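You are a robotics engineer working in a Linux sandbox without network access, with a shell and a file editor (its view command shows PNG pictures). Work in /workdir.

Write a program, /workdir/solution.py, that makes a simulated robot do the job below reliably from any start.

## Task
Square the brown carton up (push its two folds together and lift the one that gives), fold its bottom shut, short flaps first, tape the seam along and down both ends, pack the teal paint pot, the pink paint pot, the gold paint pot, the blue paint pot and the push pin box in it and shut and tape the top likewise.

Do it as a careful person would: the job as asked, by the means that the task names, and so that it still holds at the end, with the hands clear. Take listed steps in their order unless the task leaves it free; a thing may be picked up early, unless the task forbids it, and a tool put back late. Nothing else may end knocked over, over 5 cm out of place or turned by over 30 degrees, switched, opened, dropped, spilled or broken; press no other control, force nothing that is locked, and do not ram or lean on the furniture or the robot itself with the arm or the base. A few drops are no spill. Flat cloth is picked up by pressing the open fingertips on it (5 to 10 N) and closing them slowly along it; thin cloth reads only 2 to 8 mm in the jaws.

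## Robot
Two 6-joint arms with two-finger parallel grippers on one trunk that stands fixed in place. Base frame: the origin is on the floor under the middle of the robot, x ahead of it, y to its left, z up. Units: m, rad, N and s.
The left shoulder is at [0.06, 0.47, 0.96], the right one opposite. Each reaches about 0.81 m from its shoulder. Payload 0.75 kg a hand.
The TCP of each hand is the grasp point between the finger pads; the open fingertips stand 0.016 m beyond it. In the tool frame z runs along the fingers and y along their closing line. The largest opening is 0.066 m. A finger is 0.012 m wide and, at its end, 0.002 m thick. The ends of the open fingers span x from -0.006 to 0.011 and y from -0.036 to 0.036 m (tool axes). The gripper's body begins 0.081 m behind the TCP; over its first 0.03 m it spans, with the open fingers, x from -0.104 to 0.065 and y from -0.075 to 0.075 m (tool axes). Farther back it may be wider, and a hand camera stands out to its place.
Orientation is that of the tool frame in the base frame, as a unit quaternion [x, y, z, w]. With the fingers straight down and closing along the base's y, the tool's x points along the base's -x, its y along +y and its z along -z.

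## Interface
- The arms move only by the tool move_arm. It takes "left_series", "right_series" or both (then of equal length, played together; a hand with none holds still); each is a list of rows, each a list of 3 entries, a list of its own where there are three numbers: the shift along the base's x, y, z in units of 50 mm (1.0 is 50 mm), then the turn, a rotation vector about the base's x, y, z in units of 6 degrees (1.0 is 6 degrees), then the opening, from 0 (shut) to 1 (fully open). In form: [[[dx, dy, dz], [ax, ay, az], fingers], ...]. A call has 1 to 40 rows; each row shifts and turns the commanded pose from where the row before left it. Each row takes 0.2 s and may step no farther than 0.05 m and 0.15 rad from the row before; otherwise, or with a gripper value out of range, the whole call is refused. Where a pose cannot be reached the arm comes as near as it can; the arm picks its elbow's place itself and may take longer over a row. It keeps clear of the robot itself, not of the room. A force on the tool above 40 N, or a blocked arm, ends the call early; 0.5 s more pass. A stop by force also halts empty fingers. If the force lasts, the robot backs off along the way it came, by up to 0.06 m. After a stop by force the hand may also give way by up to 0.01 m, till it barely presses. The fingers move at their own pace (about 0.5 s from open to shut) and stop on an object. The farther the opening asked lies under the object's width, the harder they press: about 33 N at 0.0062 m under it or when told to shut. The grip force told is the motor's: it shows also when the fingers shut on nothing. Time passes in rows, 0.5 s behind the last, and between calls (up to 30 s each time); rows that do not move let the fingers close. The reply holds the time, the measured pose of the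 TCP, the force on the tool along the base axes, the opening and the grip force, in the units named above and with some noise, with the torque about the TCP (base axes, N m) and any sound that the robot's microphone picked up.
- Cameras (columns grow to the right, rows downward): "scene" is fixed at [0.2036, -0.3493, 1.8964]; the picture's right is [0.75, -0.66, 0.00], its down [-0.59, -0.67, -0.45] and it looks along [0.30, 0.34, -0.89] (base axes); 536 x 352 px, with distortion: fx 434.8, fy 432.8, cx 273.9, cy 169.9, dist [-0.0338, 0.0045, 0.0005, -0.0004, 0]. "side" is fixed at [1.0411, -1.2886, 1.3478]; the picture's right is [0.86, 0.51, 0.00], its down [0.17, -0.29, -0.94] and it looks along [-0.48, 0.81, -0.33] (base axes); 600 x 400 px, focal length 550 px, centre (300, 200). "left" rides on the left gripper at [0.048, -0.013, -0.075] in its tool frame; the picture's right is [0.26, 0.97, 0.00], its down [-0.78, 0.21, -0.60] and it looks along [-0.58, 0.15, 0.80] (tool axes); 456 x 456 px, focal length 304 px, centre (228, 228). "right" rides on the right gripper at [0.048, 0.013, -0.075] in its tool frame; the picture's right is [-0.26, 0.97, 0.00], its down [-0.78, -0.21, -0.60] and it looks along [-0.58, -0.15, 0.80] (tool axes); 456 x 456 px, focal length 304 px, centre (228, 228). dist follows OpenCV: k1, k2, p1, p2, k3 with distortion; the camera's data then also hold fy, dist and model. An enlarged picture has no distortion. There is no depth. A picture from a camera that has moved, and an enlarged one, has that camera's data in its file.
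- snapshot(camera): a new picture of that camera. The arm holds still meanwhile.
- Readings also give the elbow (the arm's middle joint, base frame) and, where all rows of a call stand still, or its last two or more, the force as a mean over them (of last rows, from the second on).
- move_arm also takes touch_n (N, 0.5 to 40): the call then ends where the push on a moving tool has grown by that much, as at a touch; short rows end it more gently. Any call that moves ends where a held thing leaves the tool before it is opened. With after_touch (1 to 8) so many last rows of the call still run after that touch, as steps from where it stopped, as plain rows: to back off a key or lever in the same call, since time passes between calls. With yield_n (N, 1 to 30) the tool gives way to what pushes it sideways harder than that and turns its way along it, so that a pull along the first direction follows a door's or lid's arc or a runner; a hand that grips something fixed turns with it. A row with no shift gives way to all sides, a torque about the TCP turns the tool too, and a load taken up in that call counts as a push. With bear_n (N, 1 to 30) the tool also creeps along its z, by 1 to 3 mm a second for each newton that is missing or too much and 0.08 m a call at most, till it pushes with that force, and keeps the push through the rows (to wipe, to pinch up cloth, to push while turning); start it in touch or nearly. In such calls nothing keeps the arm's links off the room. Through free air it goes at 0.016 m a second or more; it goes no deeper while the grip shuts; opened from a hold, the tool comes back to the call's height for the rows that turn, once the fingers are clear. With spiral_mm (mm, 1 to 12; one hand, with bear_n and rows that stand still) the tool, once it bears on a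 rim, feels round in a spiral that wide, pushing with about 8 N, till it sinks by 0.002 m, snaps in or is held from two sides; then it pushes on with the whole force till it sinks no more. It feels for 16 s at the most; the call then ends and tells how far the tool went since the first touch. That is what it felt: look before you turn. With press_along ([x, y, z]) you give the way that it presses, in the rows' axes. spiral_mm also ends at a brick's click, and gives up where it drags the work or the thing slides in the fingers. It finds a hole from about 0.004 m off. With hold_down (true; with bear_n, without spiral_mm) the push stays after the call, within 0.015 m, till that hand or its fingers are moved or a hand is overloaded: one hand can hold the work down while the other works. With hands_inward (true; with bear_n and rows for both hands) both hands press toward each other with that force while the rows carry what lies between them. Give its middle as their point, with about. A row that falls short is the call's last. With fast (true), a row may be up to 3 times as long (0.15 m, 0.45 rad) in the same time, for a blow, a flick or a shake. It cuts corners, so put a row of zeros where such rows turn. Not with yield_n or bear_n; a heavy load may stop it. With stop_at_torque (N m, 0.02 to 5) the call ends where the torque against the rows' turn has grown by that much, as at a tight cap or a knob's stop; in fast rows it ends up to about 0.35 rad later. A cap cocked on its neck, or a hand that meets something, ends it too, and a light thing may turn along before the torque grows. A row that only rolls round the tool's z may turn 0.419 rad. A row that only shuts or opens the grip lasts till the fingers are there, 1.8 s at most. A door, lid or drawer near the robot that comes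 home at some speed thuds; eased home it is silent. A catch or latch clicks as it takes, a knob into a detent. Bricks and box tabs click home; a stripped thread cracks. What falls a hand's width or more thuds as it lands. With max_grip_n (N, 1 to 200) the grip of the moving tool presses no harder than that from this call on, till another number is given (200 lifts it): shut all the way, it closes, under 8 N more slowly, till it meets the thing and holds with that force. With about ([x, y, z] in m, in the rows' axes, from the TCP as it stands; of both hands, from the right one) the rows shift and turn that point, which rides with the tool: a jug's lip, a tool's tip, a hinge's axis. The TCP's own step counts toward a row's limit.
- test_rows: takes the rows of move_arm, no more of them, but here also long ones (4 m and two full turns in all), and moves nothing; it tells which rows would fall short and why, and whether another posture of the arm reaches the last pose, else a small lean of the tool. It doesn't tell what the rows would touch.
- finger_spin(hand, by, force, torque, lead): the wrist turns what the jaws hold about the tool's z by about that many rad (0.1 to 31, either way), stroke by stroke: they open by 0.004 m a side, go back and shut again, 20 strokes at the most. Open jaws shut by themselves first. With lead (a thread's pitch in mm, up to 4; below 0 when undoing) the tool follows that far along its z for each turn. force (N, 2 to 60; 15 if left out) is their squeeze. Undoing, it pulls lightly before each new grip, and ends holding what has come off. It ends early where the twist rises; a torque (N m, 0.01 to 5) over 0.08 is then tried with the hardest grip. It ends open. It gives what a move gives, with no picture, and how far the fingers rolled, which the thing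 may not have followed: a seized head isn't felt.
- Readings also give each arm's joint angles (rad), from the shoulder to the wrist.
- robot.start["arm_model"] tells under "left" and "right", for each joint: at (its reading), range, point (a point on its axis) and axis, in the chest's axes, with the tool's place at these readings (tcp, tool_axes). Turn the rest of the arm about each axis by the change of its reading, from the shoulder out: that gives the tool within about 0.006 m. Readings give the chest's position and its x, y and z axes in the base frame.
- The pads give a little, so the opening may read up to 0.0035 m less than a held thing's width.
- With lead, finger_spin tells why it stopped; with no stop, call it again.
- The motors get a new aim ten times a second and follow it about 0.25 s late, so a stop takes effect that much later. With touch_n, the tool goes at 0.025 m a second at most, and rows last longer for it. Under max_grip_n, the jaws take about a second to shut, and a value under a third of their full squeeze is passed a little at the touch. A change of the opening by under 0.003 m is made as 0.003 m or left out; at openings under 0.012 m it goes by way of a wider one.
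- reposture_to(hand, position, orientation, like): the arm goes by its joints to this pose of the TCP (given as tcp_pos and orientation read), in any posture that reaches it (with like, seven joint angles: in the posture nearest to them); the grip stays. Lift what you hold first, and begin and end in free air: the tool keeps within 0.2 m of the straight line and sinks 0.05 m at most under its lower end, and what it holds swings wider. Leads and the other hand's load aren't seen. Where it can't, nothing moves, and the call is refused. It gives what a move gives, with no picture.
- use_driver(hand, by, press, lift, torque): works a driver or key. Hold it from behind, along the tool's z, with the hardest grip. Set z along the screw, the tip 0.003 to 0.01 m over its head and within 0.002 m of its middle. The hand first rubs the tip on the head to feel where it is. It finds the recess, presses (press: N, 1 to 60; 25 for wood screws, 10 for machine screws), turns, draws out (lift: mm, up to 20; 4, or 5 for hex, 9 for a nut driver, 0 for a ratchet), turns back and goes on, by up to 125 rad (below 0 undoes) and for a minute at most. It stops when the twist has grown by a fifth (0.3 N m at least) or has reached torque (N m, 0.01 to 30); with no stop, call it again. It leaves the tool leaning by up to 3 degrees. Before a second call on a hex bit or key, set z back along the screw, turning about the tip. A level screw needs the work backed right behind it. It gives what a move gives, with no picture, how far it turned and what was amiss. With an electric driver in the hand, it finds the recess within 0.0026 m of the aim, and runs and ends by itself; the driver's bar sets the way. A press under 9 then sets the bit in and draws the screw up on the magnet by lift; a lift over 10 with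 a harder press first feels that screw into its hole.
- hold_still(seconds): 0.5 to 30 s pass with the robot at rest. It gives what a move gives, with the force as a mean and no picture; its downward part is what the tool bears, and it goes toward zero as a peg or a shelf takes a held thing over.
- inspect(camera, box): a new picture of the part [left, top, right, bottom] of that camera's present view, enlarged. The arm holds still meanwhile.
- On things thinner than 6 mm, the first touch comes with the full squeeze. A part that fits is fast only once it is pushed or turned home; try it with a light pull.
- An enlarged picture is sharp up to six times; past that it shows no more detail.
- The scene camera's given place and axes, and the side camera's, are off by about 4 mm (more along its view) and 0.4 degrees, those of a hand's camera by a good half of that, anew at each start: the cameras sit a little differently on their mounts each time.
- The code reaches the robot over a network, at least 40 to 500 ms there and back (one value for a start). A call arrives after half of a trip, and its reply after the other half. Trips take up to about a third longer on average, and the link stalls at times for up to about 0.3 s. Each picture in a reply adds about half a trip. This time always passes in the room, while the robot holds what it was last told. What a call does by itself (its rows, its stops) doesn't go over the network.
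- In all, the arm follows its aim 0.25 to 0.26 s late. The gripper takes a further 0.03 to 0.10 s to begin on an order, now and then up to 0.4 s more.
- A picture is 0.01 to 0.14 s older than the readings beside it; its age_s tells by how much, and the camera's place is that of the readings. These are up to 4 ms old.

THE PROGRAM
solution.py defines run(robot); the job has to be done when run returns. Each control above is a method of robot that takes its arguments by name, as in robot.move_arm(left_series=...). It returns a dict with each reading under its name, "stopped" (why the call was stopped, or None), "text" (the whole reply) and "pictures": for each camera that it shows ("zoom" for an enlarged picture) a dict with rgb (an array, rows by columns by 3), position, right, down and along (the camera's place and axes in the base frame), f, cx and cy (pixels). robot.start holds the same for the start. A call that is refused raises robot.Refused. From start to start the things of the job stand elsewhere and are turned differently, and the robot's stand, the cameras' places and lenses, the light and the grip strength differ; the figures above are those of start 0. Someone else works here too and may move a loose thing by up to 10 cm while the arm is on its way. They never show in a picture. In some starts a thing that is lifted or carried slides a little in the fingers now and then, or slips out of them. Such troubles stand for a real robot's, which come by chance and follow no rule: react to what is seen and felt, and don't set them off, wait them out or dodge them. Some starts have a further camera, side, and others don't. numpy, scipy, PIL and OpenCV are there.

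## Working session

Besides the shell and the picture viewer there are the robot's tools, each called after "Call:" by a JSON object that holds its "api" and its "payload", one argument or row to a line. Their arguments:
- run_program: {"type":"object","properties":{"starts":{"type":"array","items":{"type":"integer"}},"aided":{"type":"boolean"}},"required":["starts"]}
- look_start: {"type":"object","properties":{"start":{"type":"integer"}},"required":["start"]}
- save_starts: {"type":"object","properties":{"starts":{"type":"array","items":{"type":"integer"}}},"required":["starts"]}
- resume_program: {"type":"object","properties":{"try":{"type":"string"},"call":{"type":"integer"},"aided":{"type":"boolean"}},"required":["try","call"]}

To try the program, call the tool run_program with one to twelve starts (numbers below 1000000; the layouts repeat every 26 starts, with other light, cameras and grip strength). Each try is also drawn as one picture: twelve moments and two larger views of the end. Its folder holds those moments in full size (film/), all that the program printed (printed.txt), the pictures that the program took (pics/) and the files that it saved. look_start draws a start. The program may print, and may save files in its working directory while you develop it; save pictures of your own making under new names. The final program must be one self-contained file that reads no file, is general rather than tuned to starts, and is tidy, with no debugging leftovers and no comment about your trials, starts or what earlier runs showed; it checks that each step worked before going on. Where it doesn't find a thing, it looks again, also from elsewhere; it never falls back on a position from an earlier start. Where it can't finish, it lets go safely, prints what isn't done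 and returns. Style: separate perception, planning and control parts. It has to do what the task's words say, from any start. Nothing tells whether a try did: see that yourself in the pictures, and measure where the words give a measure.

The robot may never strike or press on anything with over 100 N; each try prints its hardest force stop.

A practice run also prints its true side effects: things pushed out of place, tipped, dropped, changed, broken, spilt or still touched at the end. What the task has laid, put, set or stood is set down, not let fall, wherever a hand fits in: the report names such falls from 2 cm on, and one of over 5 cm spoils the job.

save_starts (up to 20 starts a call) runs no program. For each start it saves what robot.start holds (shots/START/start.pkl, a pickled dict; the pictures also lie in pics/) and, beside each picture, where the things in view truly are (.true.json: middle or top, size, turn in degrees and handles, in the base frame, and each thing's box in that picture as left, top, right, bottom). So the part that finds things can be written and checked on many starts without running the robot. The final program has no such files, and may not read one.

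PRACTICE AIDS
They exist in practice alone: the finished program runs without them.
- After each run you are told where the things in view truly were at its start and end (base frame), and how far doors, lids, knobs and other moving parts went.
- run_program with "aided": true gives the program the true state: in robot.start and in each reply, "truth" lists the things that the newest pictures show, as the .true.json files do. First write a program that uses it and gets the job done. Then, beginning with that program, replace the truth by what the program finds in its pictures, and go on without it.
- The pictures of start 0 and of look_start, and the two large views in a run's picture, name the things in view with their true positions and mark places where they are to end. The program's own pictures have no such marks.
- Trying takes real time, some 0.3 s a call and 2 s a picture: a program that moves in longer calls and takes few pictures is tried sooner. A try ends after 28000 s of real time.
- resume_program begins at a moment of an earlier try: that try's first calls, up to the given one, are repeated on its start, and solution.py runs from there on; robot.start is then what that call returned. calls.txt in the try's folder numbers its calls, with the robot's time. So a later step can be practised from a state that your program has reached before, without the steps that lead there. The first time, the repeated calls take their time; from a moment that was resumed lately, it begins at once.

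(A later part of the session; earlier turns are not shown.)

```bash
cd /workdir && cat src/j_job.py | sed -n 1,330p
```

```text
# ======================================================================================
# Control: the steps of the job
# ======================================================================================

RELEASE_OPENING = 0.061
ALL_FLAPS = {(wall, end): 0.06 for wall in WALLS for end in (BOTTOM, TOP)}
BOTTOM_FLAPS = [(wall, BOTTOM) for wall in WALLS]


class Job(Handler):

    def __init__(self, robot):
        super().__init__(robot)
        self.gun_place = self.gun_left = None       # where the gun belongs, and where it was last laid down
        self.gun_seen = self.gun_at_ease = None     # its hold as the hand's camera sees it now, and when not pried
        self.gun_hanging = None                     # its hold before it is tipped for the near end
        self.taped = set()

    def make_room(self):
        start = self.carton.wall_frame("front")
        gap = start.gap_to(flat_carton(*FLAT_PLACE, self.world.table).wall_frame("front"))
        swept = [cuboid((-0.105, -0.01, -0.124), (0.255, 0.1, 0.124), frame=start.moved(gap * share)) for share in (0.1, 0.4, 0.7, 1)]
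        self.clear_space(WORK_SPACE + swept)

    def lay_straight(self):
        """Slides the flat carton to where both hands get at its folds."""
        goal = flat_carton(*FLAT_PLACE, self.world.table)

        def slide():
            ways = self.approach(CARTON, lambda: self.plan_both(
                lambda hand: sliding_ways(self.carton, goal, hand), 0, ["table"], [CARTON]), 0)
            self.rig.follow({arm: way[:1] for arm, way in ways.items()})
            self.rig.press({arm: -UP * 6 for arm in ways})
            self.rig.follow({arm: way[1:-1] for arm, way in ways.items()}, 0.008)
            self.rig.press({arm: NO_PUSH for arm in ways})
            self.rig.follow({arm: way[-1:] for arm, way in ways.items()})
            self.world.put(goal)
            self.look_again(CARTON, *self.arms)

        self.persist("laying the carton straight", lambda: self.carton.is_near(goal.pose, 0.02, rad(4)), slide)

    def open_out(self):
        """Pushes the two folds together and lifts the one that gives."""
        slants = itertools.cycle(np.radians((39, 34, 42)))

        def squeeze():
            self.lay_straight()
            slant = next(slants)
            ways = self.approach(CARTON, lambda: self.plan_both(
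                lambda hand: [(0, fold_way(self.carton, hand, slant))], FOLD_OPENING, ["table"], [CARTON], EITHER_ROLL[:1]), FOLD_OPENING)
            flat, across = self.carton, self.carton.wall_frame("front").R[:, 0]
            self.rig.follow({arm: way[:1] for arm, way in ways.items()}, 0.012)
            self.rig.follow({arm: way[1:2] for arm, way in ways.items()}, 0.004, pushes={arm: -UP * 2 for arm in ways})
            self.rig.press({self.left: -UP * 7})
            went = level(self.rig.bear({self.right: -across * 5 - UP * 2})[self.right])
            self.rig.press({self.left: across * 9 - UP * 7, self.right: -across * 9 - UP})
            ways[self.right] = [pose.shifted(went) for pose in ways[self.right]]
            for reached, corner in enumerate(SQUARING[1:], 2):
                force = np.interp(corner, (rad(16), rad(42)), (15, 3))
                self.rig.follow({arm: [way[reached]] for arm, way in ways.items()}, 0.005,
                                pushes={self.left: across * force - UP * 7, self.right: -across * force})
                if rad(20) < corner < rad(50) and not -0.016 < self.rig.spread() < 0.007:
                    break
            self.rig.wait(2)
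            self.rig.follow({arm: way[reached:0:-1][:5] for arm, way in ways.items()}, pushes={arm: NO_PUSH for arm in ways})
            self.rig.follow({self.left: [self.left.target.shifted(UP * 0.03 - across * 0.03)],
                             self.right: [self.right.target.shifted(UP * 0.01 + across * 0.05)]})
            self.world.put(flat.changed(corner=rad(32)))
            self.look_again(CARTON, *self.arms, corner=0.15, or_else=[flat])

        self.persist("opening the carton out", lambda: self.carton.corner > rad(22), squeeze, 5)

    def stand_up(self):
        """Lifts the carton by its upper bottom flap and stands it on its open top."""
        def lift():
            self.park(self.left)
            pinch, lifted, over, landing, end, clear = self.approach(CARTON, lambda: {
                self.right: self.plan(self.right, raising_ways(self.carton), RAISE_OPENING, without=[CARTON])}, RAISE_OPENING)[self.right]
            lying = self.carton
            self.rig.follow({self.right: [pinch]})
            self.right.opening = 0
            self.rig.follow({self.right: [pinch, lifted]}, 0.03)
            self.rig.wait(3)
            self.rig.follow({self.right: [over]})
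            self.rig.follow({self.right: [landing, end]}, 0.006)
            self.rig.grip({self.right: PINCH_OPENING})
            self.rig.follow({self.right: [clear]})
            self.world.put(standing_carton(*STAND_PLACE, self.world.table, HUNG_CORNER))
            self.look_again(CARTON, self.right, corner=0.2, flaps=ALL_FLAPS, or_else=[lying])

        self.persist("standing the carton up", lambda: self.carton.pose.R[2, 2] > 0.9, lift)

    def steer(self, walls, place, bends=()):
        """Takes the carton by two opposite upright flaps, bends it to some corner angles and carries it to a place."""
        def plan():
            cartons = carried(self.carton, place, bends)
            return self.plan_both(lambda hand: steering_ways(cartons, wall_for(cartons[-1], walls, hand)), PINCH_OPENING, without=[CARTON])

        ways = self.approach(CARTON, plan, PINCH_OPENING, corner=0.05, flaps=ALL_FLAPS)
        self.rig.follow({arm: way[:1] for arm, way in ways.items()})
        self.rig.grip({arm: 0 for arm in ways})
        self.rig.follow({arm: way[1:-1] for arm, way in ways.items()}, 0.012, 0.06)
        self.rig.grip({arm: PINCH_OPENING for arm in ways})
        self.rig.follow({arm: way[-1:] for arm, way in ways.items()})
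        pinched = [(wall, self.carton.upper_end) for wall in walls]
        self.world.put(carried(self.carton, place, bends)[-1].changed(flaps={flap: 0.6 * self.carton.flaps[flap] for flap in pinched}))
        self.look_again(CARTON, *self.arms, corner=0.12, flaps={**ALL_FLAPS, **dict.fromkeys(pinched, 0.12)})

    def clamp(self, paths):
        """Clamps the carton between the hands and leads it through the first row of states from `paths()` that they can follow."""
        def plan():
            for states[:] in paths():
                with contextlib.suppress(NoWay):
                    return self.plan_both(lambda hand: clamping_ways(states, wall_for(states[0], LONG_WALLS, hand)), FULL_OPENING, without=[CARTON])
            raise NoWay("the hands cannot get at the carton's walls")

        def squeeze(carton, down=0):
            force = 17 if self.world.packed else 10
            return {arm: carton.wall_frame(wall_for(states[0], LONG_WALLS, arm.hand)).R[:, 1] * force - UP * down for arm in self.arms}

        states = []
        ways = self.approach(CARTON, plan, FULL_OPENING, corner=0.02)
        self.rig.follow({arm: way[:1] for arm, way in ways.items()}, 0.008)
        self.rig.follow({arm: way[1:2] for arm, way in ways.items()}, 0.002, pushes=squeeze(states[0]))
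        for i, carton in enumerate(states[1:], 2):
            self.rig.follow({arm: [way[i]] for arm, way in ways.items()}, 0.01, 0.07, squeeze(carton, 2 * (carton is states[-1])))
            if self.rig.spread() < -0.02:
                raise Trouble("the carton is no longer between the hands")
        self.rig.press({arm: NO_PUSH for arm in ways})
        self.rig.follow({arm: way[-1:] for arm, way in ways.items()})
        self.world.put(states[-1])
        self.look_again(CARTON, *self.arms, corner=0.03, flaps={(wall, self.carton.upper_end): 0.1 for wall in WALLS})

    def bring_to(self, place, within=0.015):
        """Brings the carton to a place (x, y, yaw), unless it is there: by its upper long flaps while these stand up."""
        def there():
            pose = self.carton.pose
            return np.linalg.norm(pose.p[:2] - place[:2]) < within and abs(wrap(2 * (pose.yaw - place[2]))) / 2 < within * 5

        def move():
            if max(self.upper_flaps(LONG_WALLS)) < COVERING:
                self.steer(LONG_WALLS, place)
            else:
                self.clamp(lambda: (slid_to(self.carton.slid(0, 0, skew), place) for skew in np.radians((0, 6, 12, 18, 26))))

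        self.persist("moving the carton", there, move)

    def bend_square(self):
        """Bends the standing carton past square, so that it keeps its shape, by a pair of flaps that stand up."""
        def bend():
            walls = SHORT_WALLS if max(self.upper_flaps(SHORT_WALLS)) < rad(45) else LONG_WALLS
            self.steer(walls, FOLD_PLACE, np.radians((151 if self.carton.corner < np.pi / 2 else 70, 90)))

        self.persist("bending the carton square", lambda: abs(self.carton.corner - np.pi / 2) < rad(8), bend)

    def square_up(self):
        self.make_room()
        self.open_out()
        self.stand_up()
        self.bend_square()

    # Folding

    def push_flaps(self, ways, pushes, steps):
        """Drives hands through some steps of their ways, each pushing along its own row of directions."""
        for i in steps:
            lag = self.rig.drive({arm: ways[arm][i] for arm in pushes}, {arm: pushes[arm][i] for arm in pushes}, 12)
            if lag > 0.009:
                raise Trouble("the flaps jam")

    def let_spring(self, ways, farthest):
        """Takes the hands back along their ways, and sees how far the flaps, which were bent so far, have sprung back."""
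        self.rig.press({arm: NO_PUSH for arm in ways})
        count = min(map(len, ways.values())) * 2 // 3
        self.rig.follow({arm: way[::-1][:count] + [way[-count].shifted(UP * 0.07)] for arm, way in ways.items()})
        end = self.carton.upper_end
        self.world.put(self.carton.changed(flaps={(wall, end): sprung_back(angle) for wall, angle in farthest.items()}))
        self.look_again(CARTON, *self.arms, corner=0.03, flaps={(wall, end): 0.25 for wall in WALLS})

    def fold_pair(self, walls, farthest, opening=0):
        """Pushes two opposite upper flaps at once, inward or outward as far as an angle."""
        moving = [(wall, self.carton.upper_end) for wall in walls]
        angles = folding_angles(self.carton, walls, farthest)
        ways = self.approach(CARTON, lambda: self.plan_both(
            lambda hand: folding_ways(self.carton, wall_for(self.carton, walls, hand), angles, opening), opening, walls, moving),
            opening, corner=0.03, flaps={flap: 0.1 for flap in moving})
        self.rig.follow({arm: way[:1] for arm, way in ways.items()}, 0.012)
        pushes = {arm: folding_pushes(self.carton, wall_for(self.carton, walls, arm.hand), angles, 0.2) for arm in ways}
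        self.push_flaps(ways, pushes, range(1, len(angles)))
        self.let_spring(ways, {wall: farthest for wall in walls})

    def press_shut(self, arm, bracing=None):
        """Pushes the long flap on a hand's side shut and holds it. Gives that way. The other hand may brace the carton."""
        wall, other = wall_for(self.carton, LONG_WALLS, arm.hand), self.rig.other(arm)
        flap, angles = (wall, self.carton.upper_end), folding_angles(self.carton, [wall], np.pi / 2)
        way = self.approach(CARTON, lambda: {arm: self.plan(
            arm, folding_ways(self.carton, wall, angles), 0, WALLS, [(each, flap[1]) for each in SHORT_WALLS + (wall,)], other.balls)},
            0, flaps={flap: 0.2})[arm]
        self.rig.follow({arm: way[:1]}, 0.012)
        pushes = {arm: folding_pushes(self.carton, wall, angles, 0.6)}
        if bracing is not None:
            pushes[other] = [bracing] * len(way)
        self.push_flaps({arm: way, other: [other.target] * len(way)}, pushes, range(1, len(way)))
        self.rig.press({**dict.fromkeys(pushes, NO_PUSH), arm: -UP * 12}, 6)
        self.world.put(self.carton.changed(flaps={flap: np.pi / 2}))
        return way

    def fold_long_flaps(self):
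        """The left hand rolls one long flap over while the right holds the short ones down, and then shuts the other."""
        end, left, right = self.carton.upper_end, self.left, self.right
        first, second = (wall_for(self.carton, LONG_WALLS, hand) for hand in HANDS)
        moving = [(wall, end) for wall in SHORT_WALLS + (first,)]

        def plan():
            angles = np.linspace(self.carton.flaps[first, end], ROLLED, 7)
            return self.plan_both(lambda hand: rolling_ways(self.carton, first, angles) if hand == "left"
                                  else holding_ways(self.carton, second, len(angles)), (ROLL_OPENING, FULL_OPENING), SHORT_WALLS, moving)

        ways = self.approach(CARTON, plan, (ROLL_OPENING, FULL_OPENING), corner=0.03, flaps={(wall, end): 0.1 for wall in WALLS})
        self.rig.follow({left: ways[left][:1]}, 0.012)
        self.rig.grip({left: 0})
        self.rig.drive({right: ways[right][0]}, {right: -UP}, 8)
        self.rig.follow({left: ways[left][1:-1]}, 0.006)
        self.rig.follow({right: ways[right][-1:]}, pushes={right: NO_PUSH})
        self.world.put(self.carton.changed(flaps={**dict.fromkeys(moving, rad(88)), (first, end): ROLLED}))
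        shutting = self.press_shut(right, self.carton.wall_frame(first).R[:, 1])
        self.rig.grip({left: ROLL_OPENING / 2})
        self.rig.follow({left: ways[left][-1:]})
        self.world.put(self.carton.changed(flaps={(first, end): sprung_back(ROLLED)}))
        return {right: shutting}

    def fold_shut(self):
        """Folds the upper flaps, the short ones first. Over the packed things these cannot be bent as far.

        While the carton can still shear, the pads start them off: on the slippery backs of the fingers it would collapse.
        """
        def short_flaps():
            self.bend_square()
            self.bring_to(FOLD_PLACE)
            if not self.taped and min(self.upper_flaps(SHORT_WALLS)) < rad(25):
                self.fold_pair(SHORT_WALLS, rad(60), PINCH_OPENING)
            self.fold_pair(SHORT_WALLS, rad(128 if self.world.packed else 142))

        def long_flaps():
            self.bring_to(WORK_PLACE)
            angles = dict(zip(self.arms, self.upper_flaps(wall_for(self.carton, LONG_WALLS, hand) for hand in HANDS)))
            ways = self.fold_long_flaps() if max(angles.values()) < COVERING else {}
            for arm in sorted(set(self.arms) - set(ways), key=angles.get, reverse=True):
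                ways[arm] = self.press_shut(arm)
            self.let_spring(ways, dict.fromkeys(LONG_WALLS, np.pi / 2))

        self.clear_space(WORK_SPACE)
        self.persist("folding the short flaps", lambda: min(self.upper_flaps(SHORT_WALLS)) > rad(64)
                     or max(self.upper_flaps(LONG_WALLS)) > COVERING, short_flaps)
        self.persist("folding the long flaps", lambda: min(self.upper_flaps(LONG_WALLS)) > FOLDED, long_flaps)

    def turn_over(self):
        """Rolls the carton over in the air and sets it down on its bottom."""
        def paths():
            for skew, sense in itertools.product(np.radians((6, 12, 0, 18)), (1, -1)):
                yield overturned(self.carton.slid(0, 0, skew), self.world.table, sense)

        def roll_over():
            self.bring_to(WORK_PLACE, 0.05)
            self.clamp(paths)

        self.clear_space(WORK_SPACE)
        self.persist("turning the carton over", lambda: self.carton.upper_end == TOP, roll_over)

    # Packing

    def packing_room(self, arm, opening, *touching):
        return self.room(arm, opening, ("table",) + touching, BOTTOM_FLAPS)

    def packing_grips(self, arm, name):
        """The leans and rolls of the tool with which a thing goes into the carton easily, best first."""
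        thing, options = self.world[name], []
        for lean, roll in itertools.product(np.radians((14, 20) if name == PINS else (26, 32)), EITHER_ROLL):
            hold = (grasp(thing, lean, thing.pose.yaw + np.pi / 2) @ roll).inverse() @ thing.pose
            room = self.packing_room(arm, RELEASE_OPENING, name).carrying(filling(thing.changed(hold).boxes()))
            options += [(score, lean, roll) for score, _ in ranked_ways(room, packing_ways(self.carton, name, hold), None, 0.002, AS_GIVEN, 1)]
        if not options:
            raise Trouble(f"there is no room for the {name}")
        return [option[1:] for option in sorted(options, key=lambda option: -option[0])]

    def put_in(self, name):
        arm = self.arm_for(name)
        self.park(self.rig.other(arm))
        grips = self.packing_grips(arm, name)

        def pick():
            for lean, roll in grips:
                with contextlib.suppress(NoWay):
                    return {arm: self.plan(arm, grasp_ways(self.world[name], lean), FULL_OPENING, ["table"], [name], rolls=(roll,))}
            raise NoWay(f"the {name} cannot be taken as it has to be")

        def lower():
            return {arm: self.plan(arm, packing_ways(self.carton, name, arm.hold), RELEASE_OPENING, ["table"], BOTTOM_FLAPS, least=0.001, rolls=AS_GIVEN)}

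        try:
            grip, = self.approach(name, pick, FULL_OPENING)[arm]
        except NoWay:
            return self.bring_nearer(name)
        self.take(arm, name, grip)
        self.rig.follow({arm: [grip.shifted(UP * 0.06)]})
        arm.check_hold()
        self.travel(arm, lower()[arm][0])
        self.look_at_load(arm)
        down, = self.approach(CARTON, lower, 0, flaps={(wall, TOP): 0.04 for wall in WALLS})[arm]
        above = arm.target
        try:
            self.rig.follow({arm: [above.moved(above.gap_to(down) * 0.7)]})
            self.rig.settle(arm)
            self.rig.follow({arm: [down]}, 0.008, pushes={arm: -UP * 1.5})
            if arm.pose.p[2] - down.p[2] > 0.012:
                raise Trouble(f"the {name} does not reach the carton's floor")
            self.release(arm, RELEASE_OPENING, self.carton.floor.p[2])
        finally:
            self.rig.follow({arm: [above]}, pushes={arm: NO_PUSH})
        self.look_inside(arm, name)

    def nudge(self, name):
        pot = self.world[name]
        arm = self.left if pot.pose.p[1] < self.carton.pose.p[1] else self.right
        self.park(self.rig.other(arm))
        start, end, above = self.approach(CARTON, lambda: {arm: self.plan(
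            arm, nudging_ways(self.carton, self.world[name]), 0, ["table", name], BOTTOM_FLAPS, least=0)}, 0)[arm]
        try:
```

```bash
cd /workdir && cat src/j_job.py | sed -n 331,610p; cat src/k_run.py
```

```text
            self.rig.follow({arm: [start]})
            self.rig.settle(arm)
            self.rig.grip({arm: FULL_OPENING})
            self.rig.follow({arm: [end]}, 0.005, pushes={arm: unit(end.p - start.p)})
        finally:
            arm.opening = 0.04
            self.rig.follow({arm: [start, above]}, pushes={arm: NO_PUSH})
        along = self.carton.floor.inverse()(self.world[name].pose.p)[0]
        self.world.put(self.world[name].slid(*self.carton.floor.R[:2, 0] * (math.copysign(POT_CORNER, along) - along), 0))
        self.look_inside(arm, name)

    def open_wide(self):
        """Sees to it that the carton stands at its place for packing, with its long flaps bent outward."""
        self.bring_to(PACK_PLACE, 0.03)
        self.persist("bending the long flaps outward", lambda: max(self.upper_flaps(LONG_WALLS)) < rad(-14),
                     lambda: self.fold_pair(LONG_WALLS, rad(-47)))

    def pack(self):
        def put_in():
            self.open_wide()
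            self.put_in(name)

        for name in ITEMS:
            self.persist(f"packing the {name}", lambda: self.carton.holds(self.world[name]), put_in, 6)
            self.world.packed.add(name)
            if name in POTS:
                self.persist(f"pushing the {name} into its corner", lambda: abs(self.carton.floor.inverse()(
                    self.world[name].pose.p)[0]) > POT_CORNER - 0.009, lambda: self.nudge(name))

    # Taping

    def take_gun(self):
        """Grips the gun's handle lightly, so that the gun swings nose down as it is raised, and then firmly."""
        arm = self.right
        way = self.approach(GUN, lambda: {arm: self.plan(
            arm, raising_gun_ways(self.world[GUN]), GUN_OPENING, ["table"], [GUN], rolls=AS_GIVEN)}, GUN_OPENING)[arm]
        lying = self.world[GUN].pose
        if self.gun_place is None or self.gun_left is not None and np.linalg.norm(lying.p - self.gun_left) > 0.025:
            self.gun_place = lying
        self.gun_left = None
        self.rig.follow({arm: [way[0].shifted(UP * 0.009)]}, 0.012)
        for opening in (0.038, 0.03, 0.03):
            self.rig.grip({arm: opening})
            self.rig.touch_down(arm)
            self.rig.grip({arm: 0}, 30)
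            if arm.width < DEEP_GRIP:
                break
        if not (fits_in(GUN, arm.width) and arm.width < DEEP_GRIP):
            raise Trouble("the fingers did not shut deep round the gun's handle")
        way = [pose.shifted(UP * (arm.pose.p[2] - way[0].p[2])) for pose in way]
        self.rig.grip({arm: 0}, 10)
        self.rig.follow({arm: way[1:-1]}, 0.012, pushes={arm: UP * 2})
        self.rig.grip({arm: 0})
        arm.take_up(GUN, GUN_HOLD)
        self.rig.follow({arm: way[-1:]}, 0.012, pushes={arm: NO_PUSH})
        self.gun_seen = self.gun_at_ease = GUN_HOLD
        self.track_gun(0.004)

    def track_gun(self, sliding=0.0007):
        """Follows how the gun rocks and swivels in the fingers, with that hand's camera. Pried open, it may spring back."""
        arm = self.right
        arm.check_hold()
        view, guesses = self.rig.hand_view(arm), [Thing(GUN, arm.pose @ hold) for hold in (self.gun_seen, self.gun_at_ease)]
        gun, fit = best_fit(measure([view], gun, [], gun.slips_in(arm.pose, sliding, 0.06, 0.07)) for gun in guesses)
        if fit.matched > 15:
            seen = arm.pose.inverse() @ gun.pose
            arm.take_up(GUN, seen @ self.gun_seen.inverse() @ arm.hold)
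            self.gun_seen = seen
            if arm.width < DEEP_GRIP:
                self.gun_at_ease = seen

    def look_at_gun(self, *views):
        """Measures the held gun from outside, with the scene camera and in some further views, which allows for the arm's errors."""
        arm = self.right
        arm.check_hold()
        views = [view for view in views if view] + [self.rig.scene_view(arm.pose(arm.hold((0.03, 0, 0))), 0.22)]
        gun, fit = best_fit(measure_held(views, Thing(GUN, arm.pose @ hold), arm.pose, self.around()) for hold in (arm.hold, self.gun_at_ease))
        if fit.matched > 18 and fit.share > 0.45:
            arm.take_up(GUN, arm.pose.inverse() @ gun.pose)

    def watch_gun(self, place, shares=(0,)):
        """Keeps up with the gun at a place of the seam. From the near edge on, the scene camera sees it better than the hand's."""
        arm = self.right
        if place < Seam.FLAT:
            self.track_gun()
            self.gun_hanging = arm.hold
            return
        arm.check_hold()
        gun = Thing(GUN, arm.pose @ self.gun_hanging)
        gun, fit = measure_pried(self.rig.scene_view(gun.pose((0.03, 0, 0)), 0.22), gun, arm.pose, self.around(), shares)
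        if fit.matched > 12:
            arm.take_up(GUN, arm.pose.inverse() @ gun.pose)

    def put_back(self, arm):
        """Sets the gun's nose down where it lay and lets it swing flat."""
        if arm.held != GUN:
            return super().put_back(arm)

        def plan():
            way = best_way(self.room(arm, touching=["table"]).carrying(NO_LOAD), lowering_gun_ways(self.gun_place, arm.hold), arm.goal, rolls=AS_GIVEN)
            if way is None:
                raise Trouble("the gun cannot be put back")
            return way

        self.look_at_gun()
        self.travel(arm, plan()[0])
        self.look_at_gun()
        way = plan()
        self.travel(arm, way[0])
        self.rig.follow({arm: way[1:2]}, 0.008)
        arm.check_hold()
        arm.unload()
        self.rig.grip({arm: 0}, 10)
        self.rig.follow({arm: way[2:-1]}, 0.012)
        self.rig.grip({arm: GUN_OPENING})
        self.rig.follow({arm: way[-1:]})
        self.world.put(Thing(GUN, self.gun_place))
        self.gun_left = self.look_again(GUN, arm).pose.p

    def gun_balls(self, places):
        """The balls that the right arm and the gun fill at some places of the seam."""
        arm, seam = self.right, Seam(self.carton)
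        q = arm.linkage.joints([seam.gun_at(place) @ arm.hold.inverse() for place in places])
        if not attainable(q):
            raise Trouble("the gun cannot be led along the seam")
        middles, radii = arm.linkage.balls(q, arm.width, arm.load)
        return middles.reshape(-1, 3), np.tile(radii, len(q))

    def lead_gun(self, seam, place, off, step, push=NO_PUSH):
        """Takes the roller to a place. On the near end the hand does not turn after the gun, which would only give way further."""
        arm, gun = self.right, seam.gun_at(place, off)
        axes = gun.R @ arm.hold.R.T if place < Seam.WALL else arm.target.R
        self.rig.follow({arm: [Pose(gun(ROLLER) - axes @ arm.contact, axes)]}, step, pushes={arm: push})

    def hover(self, seam, places):
        """Lifts the roller and leads it by some places, just clear of the carton, while the gun springs back or sinks."""
        for place in (places[0], *places):
            self.lead_gun(seam, place, 0.008 if place < Seam.WALL else 0.012, 0.006)
            self.watch_gun(place)

    def roll_tape(self, seam, start, end, force=ROLLING):
        """Presses the roller on a face of the carton and draws it along, step by step from where it is found to be.

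        What the cameras miss of the gun's hold is corrected by where the face lies. On the near end the gun
        may jump in the fingers; the roller is then lifted and set on the seam again.
        """
        arm, pull, aside, place = self.right, 1.0, 0.0, start
        (origin, outward, onward), across = seam.at(start), seam.frame.R[:, 1]
        self.lead_gun(seam, start, 0, 0.003, -outward * force)
        pressed = arm.pose.p
        for _ in range(int((end - start) / 0.008) + 6):
            self.watch_gun(place, np.linspace(0, 1, 5))
            gone = arm.pose(arm.contact) - origin
            astray = place > Seam.WALL and abs(gone @ across) > 0.007
            if (pressed - arm.pose.p) @ outward > 0.03:
                raise Trouble("the carton gives way under the roller")
            if start + gone @ onward > end - 0.004 and not astray:
                return
            arm.take_up(GUN, arm.hold.shifted(-outward @ arm.pose.R * (gone @ outward)))
            if astray:
                self.lead_gun(seam, place, 0.014, 0.006)
                self.lead_gun(seam, place, 0, 0.003, -outward * force)
                continue
            place = max(place, start + gone @ onward)
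            self.lead_gun(seam, min(place + 0.016, end), 0, 0.008, onward * pull + across * aside - outward * force)
            pull = np.clip(pull + 0.4 * arm.missing(onward)[1], 0, 6)
            aside = np.clip(aside + 0.4 * arm.missing(across)[1], -2.5, 2.5)
        raise Trouble("the gun sticks")

    def look_along(self, seam):
        """Measures the hanging gun with the left hand's camera, which looks along the seam."""
        roll = self.right.pose(self.right.hold((0.07, 0, 0)))
        view = self.glance(self.left, roll, 0.3, 0.15, leaning(seam.frame.R[:, 0], rad(65)))
        self.track_gun()
        if view is not None:
            view.wobble = 0.015
        self.look_at_gun(view)

    @contextlib.contextmanager
    def holding_down(self, way):
        """The left hand holds the carton down. After a mishap the gun is lifted till the tape parts, before that hand lets go."""
        left, right = self.arms
        self.rig.follow({left: way}, 0.008, pushes={left: -UP * 8})
        self.rig.press({left: -UP * HOLD_DOWN})
        self.world.put(self.carton.changed(flaps={(wall, self.carton.upper_end): np.pi / 2 for wall in WALLS}))
        self.glimpse(CARTON, left, corner=0.02)
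        try:
            yield Seam(self.carton)
        except Trouble:
            right.take_up(GUN, self.gun_seen)
            self.rig.press({left: -UP * HOLD_DOWN, right: NO_PUSH})
            self.rig.shift(right, UP * 0.12)
            raise
        self.rig.press({left: NO_PUSH})
        self.rig.follow({left: [backed(left.target, 0.04)]})

    def tape_stroke(self, last_push):
        """Holds the flaps shut with the left hand and draws the tape up the far end, along the seam and down the near end."""
        left, right, end = self.left, self.right, self.carton.upper_end
        flaps = [(wall, end) for wall in WALLS]
        seam = Seam(self.carton)
        self.travel(right, seam.gun_at(Seam.START, 0.045).shifted(UP * 0.02) @ right.hold.inverse())
        self.look_along(seam)
        astride = self.approach(CARTON, lambda: {left: self.plan(
            left, astride_ways(Seam(self.carton)), FULL_OPENING, WALLS, flaps, self.gun_balls((Seam.START, -0.12, Seam.CAUGHT)))},
            FULL_OPENING, flaps={(wall, end): 0.1 for wall in LONG_WALLS})[left]
        if min(self.upper_flaps(LONG_WALLS)) < FOLDED - rad(3) or np.linalg.norm(Seam(self.carton).frame.p - seam.frame.p) > 0.015:
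            raise Trouble("the carton does not stand ready for taping")
        with self.holding_down(astride) as seam:
            self.hover(seam, [Seam.START - 0.008])
            self.roll_tape(seam, Seam.START, -Seam.WALL - 0.006)
            self.hover(seam, np.linspace(-Seam.WALL, Seam.LANDING, 6))
            self.roll_tape(seam, Seam.LANDING, Seam.CAUGHT)

        self.look_along(seam)
        above, beside = self.plan(left, side_hold_ways(seam), 0, WALLS, flaps,
                                  self.gun_balls((*np.linspace(Seam.CAUGHT, Seam.TIP, 5), Seam.FLAT, Seam.END)))
        self.travel(left, above, 0)
        with self.holding_down([beside]) as seam:
            self.hover(seam, [Seam.CAUGHT])
            self.roll_tape(seam, Seam.CAUGHT, Seam.TIP)
            self.hover(seam, [*np.linspace(Seam.TIP, Seam.FLAT, 5), Seam.FLAT + Seam.BEND / 2, Seam.DOWN])
            with contextlib.suppress(Trouble):
                self.roll_tape(seam, Seam.DOWN, Seam.END, last_push)
            clear, *parting = seam.parting(right.target, right.target(right.contact))
            self.rig.follow({left: [left.target], right: [clear]}, 0.004, pushes={left: -UP * HOLD_DOWN, right: NO_PUSH})
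            self.rig.follow({right: parting}, 0.012)

    def tape_holds(self, arm):
        """Looks with a hand's camera at whether the tape lies along its half of the seam and down that end."""
        frame, side = Seam(self.carton).frame, -1 if arm is self.left else 1
        points = frame([(side * x, 0, 0) for x in np.arange(0, 0.1, 0.01)] + [(side * Seam.FLAT, 0, -z) for z in np.arange(0.015, 0.036, 0.004)])
        shown = tape_shown(self.rig.scene_view(frame.p, 0.2), points, frame.R[:, 1]) & (frame.p[2] - points[:, 2] < 0.005)
        for seed in range(3):
            view = self.glance(arm, frame((side * 0.09, 0, -0.02)), 0.3, 0.1 + 0.1 * seed, leaning(-side * frame.R[:, 0], rad(50)), seed)
            if view is not None:
                shown |= tape_shown(view, points, frame.R[:, 1])
            if shown.all():
                break
        return shown.all()

    def tape(self):
        """Tapes the upper seam and puts the gun back. The near end, where the gun is pried, is first pressed more lightly."""
        end, last_pushes = self.carton.upper_end, itertools.chain([6.5], itertools.repeat(8.0))

        def attempt():
            self.fold_shut()
            self.bring_to(WORK_PLACE, 0.025)
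            self.persist("taking the gun", lambda: self.right.held == GUN, self.take_gun, 4)
            self.tape_stroke(next(last_pushes))
            self.put_back(self.right)
            self.park()
            self.look_again(CARTON, flaps={(wall, end): 0.1 for wall in LONG_WALLS})
            for arm in self.arms:
                if min(self.upper_flaps(LONG_WALLS)) < rad(80) or not self.tape_holds(arm):
                    raise Trouble("the tape does not lie all along the seam and down both ends")
                self.park(arm)
            self.taped.add(end)

        self.persist("taping the seam", lambda: end in self.taped, attempt, 4)

    def tidy_up(self):
        """Sees to it that the gun lies where it was found, and takes the hands away."""
        def replace():
            self.take_gun()
            self.put_back(self.right)

        self.persist("putting the gun back", lambda: self.world[GUN].is_near(self.gun_place, 0.038, rad(24)), replace)
        self.park()

    def steps(self):
        return [("finding the things", self.survey), ("squaring the carton up", self.square_up),
                ("folding the bottom shut", self.fold_shut), ("taping the bottom", self.tape),
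                ("turning the carton over", self.turn_over), ("packing", self.pack),
                ("folding the top shut", self.fold_shut), ("taping the top", self.tape), ("tidying up", self.tidy_up)]


def run(robot):
    job = Job(robot)
    steps = job.steps()
    try:
        while steps:
            steps[0][1]()
            print("done:", steps.pop(0)[0])
    except Exception as trouble:
        print(f"stopped, as {trouble}. Not done: {', '.join(what for what, _ in steps)}")
        try:
            job.back_off()
        except Trouble as further:
            print(f"the hands could not be cleared: {further}")
```

```bash
cd /workdir && cat src/i_items.py; cat dev/harness.py
```

```text
# ======================================================================================
# Control: handling the pots and the pin box
# ======================================================================================

ITEM_GRIP = 25


class Handler(Worker):
    """Takes, carries and sets down the things that are to be packed."""

    def persist(self, what, done, attempt, tries=3):
        """Makes attempts at a step until it is done."""
        for _ in range(tries):
            if done():
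                return
            try:
                attempt()
            except Trouble as trouble:
                print(f"trouble with {what}: {trouble}")
                self.recover()
        if not done():
            raise Trouble(f"{what} did not work")

    def recover(self):
        try:
            self.back_off()
        except Trouble:
            self.back_off()
        self.take_stock()

    def back_off(self):
        """Sets down what is held, lets go of all else and takes the hands away."""
        self.rig.press({arm: NO_PUSH for arm in self.arms})
        lost = [arm.held for arm in self.arms if arm.held and not fits_in(arm.held, arm.width)]
        for arm in self.arms:
            if arm.held in lost:
                arm.unload()
            if not arm.held:
                self.rig.grip({arm: min(arm.width + 0.012, FULL_OPENING)})
                with contextlib.suppress(Trouble):
                    self.rig.follow({arm: [backed(arm.target, 0.05)]})
        for arm in self.arms:
            if arm.held:
                with contextlib.suppress(Trouble):
                    self.rig.shift(arm, UP * 0.04)
                self.put_back(arm)
        self.park()
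        for name in lost:
            self.look_again(name)

    def arm_for(self, name):
        return self.left if self.world[name].pose.p[1] > -0.03 else self.right

    def take(self, arm, name, grip):
        """Goes from above a thing to the pose `grip` and shuts the fingers on it."""
        thing = self.world[name]
        self.rig.follow({arm: [backed(grip, 0.035)]}, 0.012)
        self.glimpse(name, arm)
        if not self.world[name].is_near(thing.pose, 0.006, 0.25):
            raise Trouble(f"the {name} has been moved")
        self.rig.follow({arm: [grip]}, 0.008)
        if arm.missing(grip.R[:, 2])[0] > 0.011:
            raise Trouble(f"a finger has landed on the {name}")
        self.rig.settle(arm)
        self.rig.grip({arm: 0}, ITEM_GRIP)
        hold = arm.pose.inverse() @ self.world[name].pose
        arm.take_up(name, hold.shifted(-EY * hold.p[1]))
        arm.check_hold()

    def look_at_load(self, arm):
        """Measures how a thing lies in a hand."""
        arm.check_hold()
        thing = Thing(arm.held, arm.pose @ arm.hold)
        thing, fit = measure([self.rig.hand_view(arm)], thing, [], thing.slips_in(arm.pose, 0.005, 0.1))
        if fit.share > 0.5:
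            arm.take_up(arm.held, arm.pose.inverse() @ thing.pose)

    def release(self, arm, opening, height):
        """Opens the fingers, and notes that what they held now stands at a height."""
        arm.check_hold()
        pose = arm.pose @ arm.hold
        self.world.put(Thing(arm.held, Pose.on_level(*pose.p[:2], height, pose.yaw)))
        self.rig.grip({arm: opening})
        arm.unload()

    def spots_for(self, arm, name, view, keep_clear):
        """Free spots for a thing, nearest to its last place on the table first."""
        thing = self.world[name]
        spots = free_spots(thing, arm.hand, self.around(name)[2:], keep_clear)
        return spots[bare_table(view, spots) | (np.linalg.norm(spots - thing.pose.p, axis=1) < 0.06)]

    def put_back(self, arm):
        """Sets what a hand holds down on the table."""
        spots = self.spots_for(arm, arm.held, self.rig.scene_view(), WORK_SPACE)
        above, down, clear = self.plan(arm, setting_ways(spots[:12], arm.hold), FULL_OPENING, ["table"], rolls=AS_GIVEN)
        self.travel(arm, above)
        self.rig.follow({arm: [down]}, 0.008, pushes={arm: -UP * 1.5})
        self.release(arm, FULL_OPENING, self.world.table)
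        self.rig.follow({arm: [clear]}, pushes={arm: NO_PUSH})

    def shift_item(self, name, keep_clear):
        """Carries a thing, just clear of the table, to the nearest free spot outside some boxes."""
        arm, view = self.arm_for(name), self.rig.scene_view()

        def plan():
            thing, others, spots = self.world[name], self.around(name)[2:], self.spots_for(arm, name, view, keep_clear)
            room = self.room(arm, FULL_OPENING, ["table"], [name])
            for short, lean in itertools.product((0, 0.005, 0.009), np.radians((0, 12, 24, 36, 44, 48, 52))):
                down = best_way(room.carrying(NO_LOAD), grasp_ways(thing, lean, short), arm.goal)
                if down:
                    load = filling(thing.changed(down[-1].inverse() @ thing.pose).boxes())
                    away = best_way(room.carrying(load), shifting_ways(thing, down[-1], spots, others), arm.goal, rolls=AS_GIVEN)
                    if away:
                        return {arm: down + away}
            raise NoWay(f"the {name} cannot be moved")

        grip, lifted, over, end, clear = self.approach(name, plan, FULL_OPENING)[arm]
        self.take(arm, name, grip)
        self.rig.follow({arm: [lifted, over, end]})
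        self.release(arm, FULL_OPENING, self.world.table)
        self.rig.follow({arm: [clear]})
        self.look_again(name, arm)

    def bring_nearer(self, name):
        """Shifts a thing that is hard to get at or, failing that, those that stand before it."""
        try:
            self.shift_item(name, WORK_SPACE + self.world[name].boxes())
        except NoWay:
            self.clear_space(WORK_SPACE + [cuboid((-0.25, -0.06, 0), (-0.07, 0.06, 0.1), frame=Pose(self.world[name].pose.p))])

    def clear_space(self, keep_clear):
        """Sets aside all things that stand on the table within some boxes."""
        def outside(name):
            return name in self.world.packed or Boxes(keep_clear).distance(self.world[name].pose.p + UP * 0.02).min() > 0.03

        self.park()
        self.look_round()
        for name in sorted(ITEMS, key=lambda name: -abs(self.world[name].pose.p[1])):
            self.persist(f"setting the {name} aside", lambda: outside(name), lambda: self.shift_item(name, keep_clear), 4)


# ---------------------------------------------------------------- development harness
import builtins, glob, io, pickle, time, traceback
np.set_printoptions(precision=3, suppress=True, linewidth=200)
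CALLS = [0]; TRUE = {}; REC = []; JOB = [None]
def print(*a):
    with open('log.txt', 'a') as f: builtins.print(f'#{CALLS[0]}', *a, file=f)
def mm(v): return ' '.join(f'{x*1e3:.1f}' for x in np.ravel(v))
def m0(v): return ' '.join(f'{x*1e3:.0f}' for x in np.ravel(v))
def dg(v): return ' '.join(f'{math.degrees(x):.1f}' for x in np.ravel(v))
def angles():
    t = TRUE.get('brown carton inside', {})
    return 'TRUE ' + ' '.join(n.split()[2][0] + n.split()[3][0].upper() + f"={t['now']:.0f}" for n, t in sorted(TRUE.items()) if 'now' in t and t['fresh'] and abs(t['now']) > 1 and 'back wall' not in n)
class Spy:
    def __init__(s, r): s._r = r; s.start = r.start; s.Refused = r.Refused
    def __getattr__(s, n):
        f = getattr(s._r, n)
        def g(**kw):
            CALLS[0] += 1; r = f(**kw)
            if 'truth' in r:
                for t in TRUE.values(): t['fresh'] = False
                TRUE.update({t['name']: {**t, 'fresh': True} for t in r['truth']})
            ex = [l for l in r['text'].split('\n') if l.startswith('heard')]
            if ex or r.get('stopped'): print('   ', *ex, r.get('stopped') or '')
            if n == 'move_arm' and JOB[0]:
                for a in JOB[0].arms:
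                    if a.hand + '_series' in kw:
                        a.read(r); REC.append((CALLS[0], a.hand, a.goal, a.q, a.nominal.joints([a.aim])[0], a.heading, a.push, a.force, r[a.hand + '_wrist_torque'], len(kw[a.hand + '_series'])))
                        if VERBOSE[0]:
                            g = a.target.gap_to(a.pose)
                            print('     ', a.hand[0], 'p', ' '.join(f'{x*1e3:.0f}' for x in a.pose.p), '| off', mm(g[:3]), '|', dg(g[3:]), '| push', a.push.round(0), 'F', a.force.round(0), 'w', mm(a.width))
                if VERBOSE[0] > 1: print('     ', angles())
            return r
        return g
VERBOSE = [0]
class P(pickle.Pickler):
    def persistent_id(s, o):
        if isinstance(o, Spy): return 'robot'
        if isinstance(o, type) and globals().get(o.__name__) is o: return o.__name__
class U(pickle.Unpickler):
    def persistent_load(s, i): return s.robot if i == 'robot' else globals()[i]
def checkpoint(job, tag):
    with open(f'cp_{tag}_{CALLS[0]}.pkl', 'wb') as f: P(f).dump((job, TRUE))
    print('== checkpoint', tag, '|', angles())
def restore(robot, run, tag):
    f = sorted(glob.glob(f'/workdir/runs/{run}*/cp_{tag}_*.pkl'))[0]
    u = U(open(f, 'rb')); u.robot = robot; job, t = u.load(); TRUE.update(t); CALLS[0] = int(f.split('_')[-1][:-4]); return job
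TNAME = {GUN: 'red tape gun', CARTON: 'brown carton', LEAFLET: 'carton leaflet'}
def compare(thing):
    t = TRUE.get(TNAME.get(thing.name, thing.name))
    if thing.name == CARTON:
        fl = ' '.join(w[0] + 'TB'[e > 0] + f'={math.degrees(a):.0f}' for (w, e), a in sorted(thing.flaps.items()) if abs(a) > .02)
        f = thing.wall_frame('front')
        return f'EST corner {dg(thing.corner)} {fl} front {mm(f.p)} yaw {dg(f.yaw)} | {angles()} front {t and (t["centre"], t["yaw"], t["tilt"])}'
    return f'EST {thing.name} {mm(thing.pose.p)} yaw {dg(thing.pose.yaw)} TRUE {t and (t["centre"], t["yaw"], t["tilt"], t["fresh"])}'
_measure = measure
def measure(views, thing, *a, **k):
    out, fit = _measure(views, thing, *a, **k)
    FITS.append(fit.matched)
    gunfit = {'measure_held', 'track_gun', 'fitted', 'measure_pried', 'best_fit'} & {sys._getframe(1).f_code.co_name, sys._getframe(2).f_code.co_name}
    if not QUIET[0] and not gunfit: print('   measure', f'share {fit.share:.2f} of {fit.seen}', compare(out))
    if DRAW[0] > 1:
        with open(f'm_{CALLS[0]:03d}_{thing.name[:4]}.pkl', 'wb') as f: P(f).dump((views, thing, a, k, TRUE))
    if DRAW[0] and not gunfit:
        for i, v in enumerate(views):
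            im = np.clip(v.rgb[..., ::-1] * 300, 0, 255).astype('uint8').copy()
            o = Outline(v, v.pose, Boxes(out.boxes() + [Box(b.name, b.pose, b.half, None, b.drum) for b in a[0]]))
            if len(o.index):
                for p, inner, d, c in zip(o.pixels, o.inner, *o.search(v, np.full(len(o.index), 4.))):
                    cv2.circle(im, tuple(int(round(x * 8)) for x in p), 10, ((255, 128, 0) if inner else (0, 255, 0)) if abs(d) < 2 and c > .15 else (0, 0, 255), -1, cv2.LINE_AA, 3)
            cv2.imwrite(f'fit_{CALLS[0]:03d}_{thing.name[:4]}{i}.png', im)
    return out, fit
DRAW = [1]
def side(job, point, radius, cam='side'):
    P0 = job.rig.pics.get(cam)
    if P0 is None: return
    v = View(P0, camera_pose(P0)); px, d = v.project(vec(*point)); k = radius * v.focal / d
    job.rig.robot.inspect(camera=cam, box=[int(x) for x in (*np.clip(px - k, 0, v.size - 20), *np.clip(px + k, 20, v.size))])
def run(robot):
    robot = Spy(robot); t0 = time.process_time()
    if RESUME:
        def clock(run, tag):
            f = sorted(glob.glob(f'/workdir/runs/{run}*/cp_{tag}_*.pkl'))[0]; n = f.split('_')[-1][:-4]
            return [float(l.split()[1]) for l in open(f.rsplit('/', 1)[0] + '/calls.txt') if l.split()[0] == n][0]
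        job = restore(robot, *(RESUME if isinstance(RESUME, tuple) else min(RESUME, key=lambda r: abs(clock(*r) - robot.start['clock']))))
    else:
        job = Job(robot); job.rig.pics = {k: v for k, v in robot.start['pictures'].items() if k in ('side', 'scene')}
    JOB[0] = job
    try: trial(job)
    except Exception: print(traceback.format_exc())
    print('end, cpu', round(time.process_time() - t0, 1), angles()); pickle.dump(REC, open('rec.pkl', 'wb'))
angles_ = angles
side_ = side
def gun_truth(G0):
    from scipy.optimize import least_squares
    t = TRUE['red tape gun']; c = vec(*t['centre']); hd = vec(*t['handles'][0]) - c
    def res(v):
        G = turn(v) @ G0
        return np.r_[(G @ [-.0931, -.0176, 0] - hd) / .0006, (math.degrees(math.acos(np.clip(G[2, 2], -1, 1))) - t['tilt']) / .4, wrap(math.atan2(G[1, 0], G[0, 0]) - rad(t['yaw'])) * math.hypot(G[0, 0], G[1, 0]) / .006, v * .5]
    return Pose(c, turn(least_squares(res, np.zeros(3)).x) @ G0)
def gun_true_(job, seam=None):
    if not TRUE.get('red tape gun', {}).get('fresh'): return ''
    est = job.right.pose @ job.right.hold; g = gun_truth(est.R); h = g.inverse() @ job.right.pose
    out = f'| hold {mm(h.p)} rot {dg(rotvec_of(h.R @ np.diag([1., -1, -1])))}'
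    if seam:
        t = TRUE['brown carton']; yaw = rad(t['yaw']); c = vec(*t['centre']); f = Pose.on_level(*c + heading(yaw + np.pi / 2) * (HALF_WIDTH + BOARD / 2) + UP * (LONG_HINGE + BOARD / 2), yaw)
        if np.linalg.norm(f.p - seam.frame.p) > .05: f = Pose.on_level(*c - heading(yaw + np.pi / 2) * (HALF_WIDTH + BOARD / 2) + UP * (LONG_HINGE + BOARD / 2), yaw)
        out = f'| T {m0(f.inverse()(g(ROLLER)))} psi {math.degrees(math.atan2(-g.R[:, 0] @ seam.frame.R[:, 0], -g.R[2, 0])):.0f} C {m0(f.p[:2])} {t["yaw"]:.0f} sw {math.degrees(math.asin(g.R[:, 0] @ seam.frame.R[:, 1])):.1f}/{math.degrees(math.asin(est.R[:, 0] @ seam.frame.R[:, 1])):.1f} grip {m0(f.inverse()(g(GUN_GRIP))[1])}/{m0(seam.frame.inverse()(est(GUN_GRIP))[1])}'
    else: out += f' EST {mm(job.right.hold.inverse().p)} rot {dg(rotvec_of(job.right.hold.inverse().R @ np.diag([1., -1, -1])))}'
    return out
def _wrap(cls, name, after=None, before=None):
    f = getattr(cls, name)
    def g(self, *a, **k):
        if before: before(self, *a, **k)
        r = f(self, *a, **k)
        if after: after(self, r, *a, **k)
        return r
    setattr(cls, name, g)
def _short(a): return ' '.join(x if isinstance(x, str) else x.hand if isinstance(x, Arm) else '' for x in a)
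for _n in 'lay_straight open_out stand_up steer fold_pair fold_long_flaps press_shut clamp take_stock put_in nudge shift_item take_gun tape_stroke put_back back_off search'.split():
    _wrap(Job, _n, before=lambda s, *a, _n=_n, **k: print('>', _n, _short(a), '|', angles()))
_wrap(Job, 'tape_holds', after=lambda s, r, arm: print('tape_holds', arm.hand, r))
_wrap(Job, 'take_gun', after=lambda s, r: print('gun taken', mm(s.right.width), gun_true_(s)))
_wrap(Job, 'look_at_gun', after=lambda s, r, *a: print('gun seen', r, gun_true_(s), 'fit', *HELD))
HELD = []; _mh = measure_held
def measure_held(*a):
    r = _mh(*a); HELD[:] = r[1].matched, r[1].seen; return r
def _tr(s, r, *a):
    if TRACK[0]: print('   track', dg(rotvec_of(s.gun_seen.inverse().R @ np.diag([1., -1, -1]))), m0(s.gun_seen.inverse().p), FITS[-5:])
TRACK = [0]; FITS = []
_wrap(Job, 'watch_gun', after=lambda s, r, place, *a: place >= Seam.FLAT and print('gun seen', None, gun_true_(s), 'fit', max(FITS[-len(a[0]) if a else -1:])))
_wrap(Job, 'track_gun', after=_tr)
_wrap(Job, 'look_at_load', after=lambda s, r, arm: print('hold', mm(arm.hold.p), dg(rotvec_of(arm.hold.R)), mm(arm.width), TRUE.get(arm.held, {}).get('tilt')))
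_wrap(Rig, 'drive', after=lambda s, r, *a: print('     drive', mm(r), [round(float(np.linalg.norm(a.push)), 1) for a in s.arms.values()], angles(), TRUE.get('brown carton', {}).get('centre'), TRUE.get('brown carton', {}).get('yaw'), TRUE.get('brown carton', {}).get('tilt')))
def _follow(s, r, ways, *a, **k):
    job = JOB[0]
    if s.right in ways and s.right.held == GUN and 'brown carton' in TRUE and True:
        seam = Seam(job.carton)
        if np.linalg.norm(s.right.pose(s.right.contact) - seam.frame.p) < .17:
            print('     tape', m0(seam.frame.inverse()(s.right.pose(s.right.contact))), m0(s.right.width), gun_true_(job, seam))
    elif len(ways) == 2 and np.any(s.left.push) and np.any(s.right.push) and sys._getframe(2).f_code.co_name in ("squeeze", "clamp"):
        t = TRUE.get('brown carton', {})
        print('     span', mm(np.linalg.norm(s.right.pose.p - s.left.pose.p) - np.linalg.norm(s.right.target.p - s.left.target.p)), angles(), t.get('centre'), t.get('tilt'))
import sys
_ts = tape_shown
def tape_shown(view, points, across):
    r = _ts(view, points, across)
    row = points[:, None] + np.outer(np.add.outer((-0.01, 0.01, -0.045, 0.045), (-0.004, 0, 0.004)), across)
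    rgb = view.colours_at(view.project(row)[0]).reshape(-1, 4, 3, 3).mean(2); red = rgb[..., 0] - rgb[..., 1]
    print('   redness', ' '.join(f'{x:.1f}' if ok else '-' for x, ok in zip(red[:, :2].min(1) / red[:, 2:].mean(1), view.shows(row).all(1))))
    with open(f'ts_{CALLS[0]}.pkl', 'wb') as f: P(f).dump((view, points, across))
    return r
_wrap(Rig, 'follow', after=_follow)
TAGS = 'surveyed square bottom btaped over packed top done tidy'.split()
def all_steps(job, first=0, last=9):
    for k, (what, step) in list(enumerate(job.steps()))[first:last]:
        t0 = time.process_time()
        try: step()
        except Trouble:
            print('FAILED', what, traceback.format_exc()); job.back_off(); return
        print('done:', what, 'cpu', round(time.process_time() - t0)); checkpoint(job, TAGS[k])
        if STOCK[0] and k: stock_test(job, k)
STOCK = [0]; QUIET = [0]
_take_stock = Job.take_stock
def take_stock(job):
    QUIET[0] = 1
    try: _take_stock(job)
    finally: QUIET[0] = 0
    print('stock', compare(job.carton))
Job.take_stock = take_stock
def stock_test(job, k):
    job.park(); keep = dict(job.world.things); c = job.carton; t0 = time.process_time()
    job.world.put(c.slid(.03, -.02, .1).changed(flaps={(w, c.upper_end): rad(58 if w == 'front' else 90 if k in (1, 2, 4, 5, 6) else 0) for w in WALLS}))
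    print('STOCK TEST', compare(c))
    try: job.take_stock()
    except Trouble as e: print('stock FAILS', e)
    job.world.things = keep; print('stock cpu', round(time.process_time() - t0))
_drive = Rig.drive
def _drive2(s, *a):
    r = _drive(s, *a); job = JOB[0]
    if r > .009 and sys._getframe(1).f_code.co_name == 'push_flaps':
        print('LAG pictures', angles())
        for a_ in job.arms: s.hand_view(a_)
        s.scene_view(job.carton.pose.p, .12); side(job, job.carton.pose.p + UP * .07, .12)
        with open(f'lag_{CALLS[0]}.pkl', 'wb') as f: P(f).dump((job, TRUE))
    return r
Rig.drive = _drive2
```

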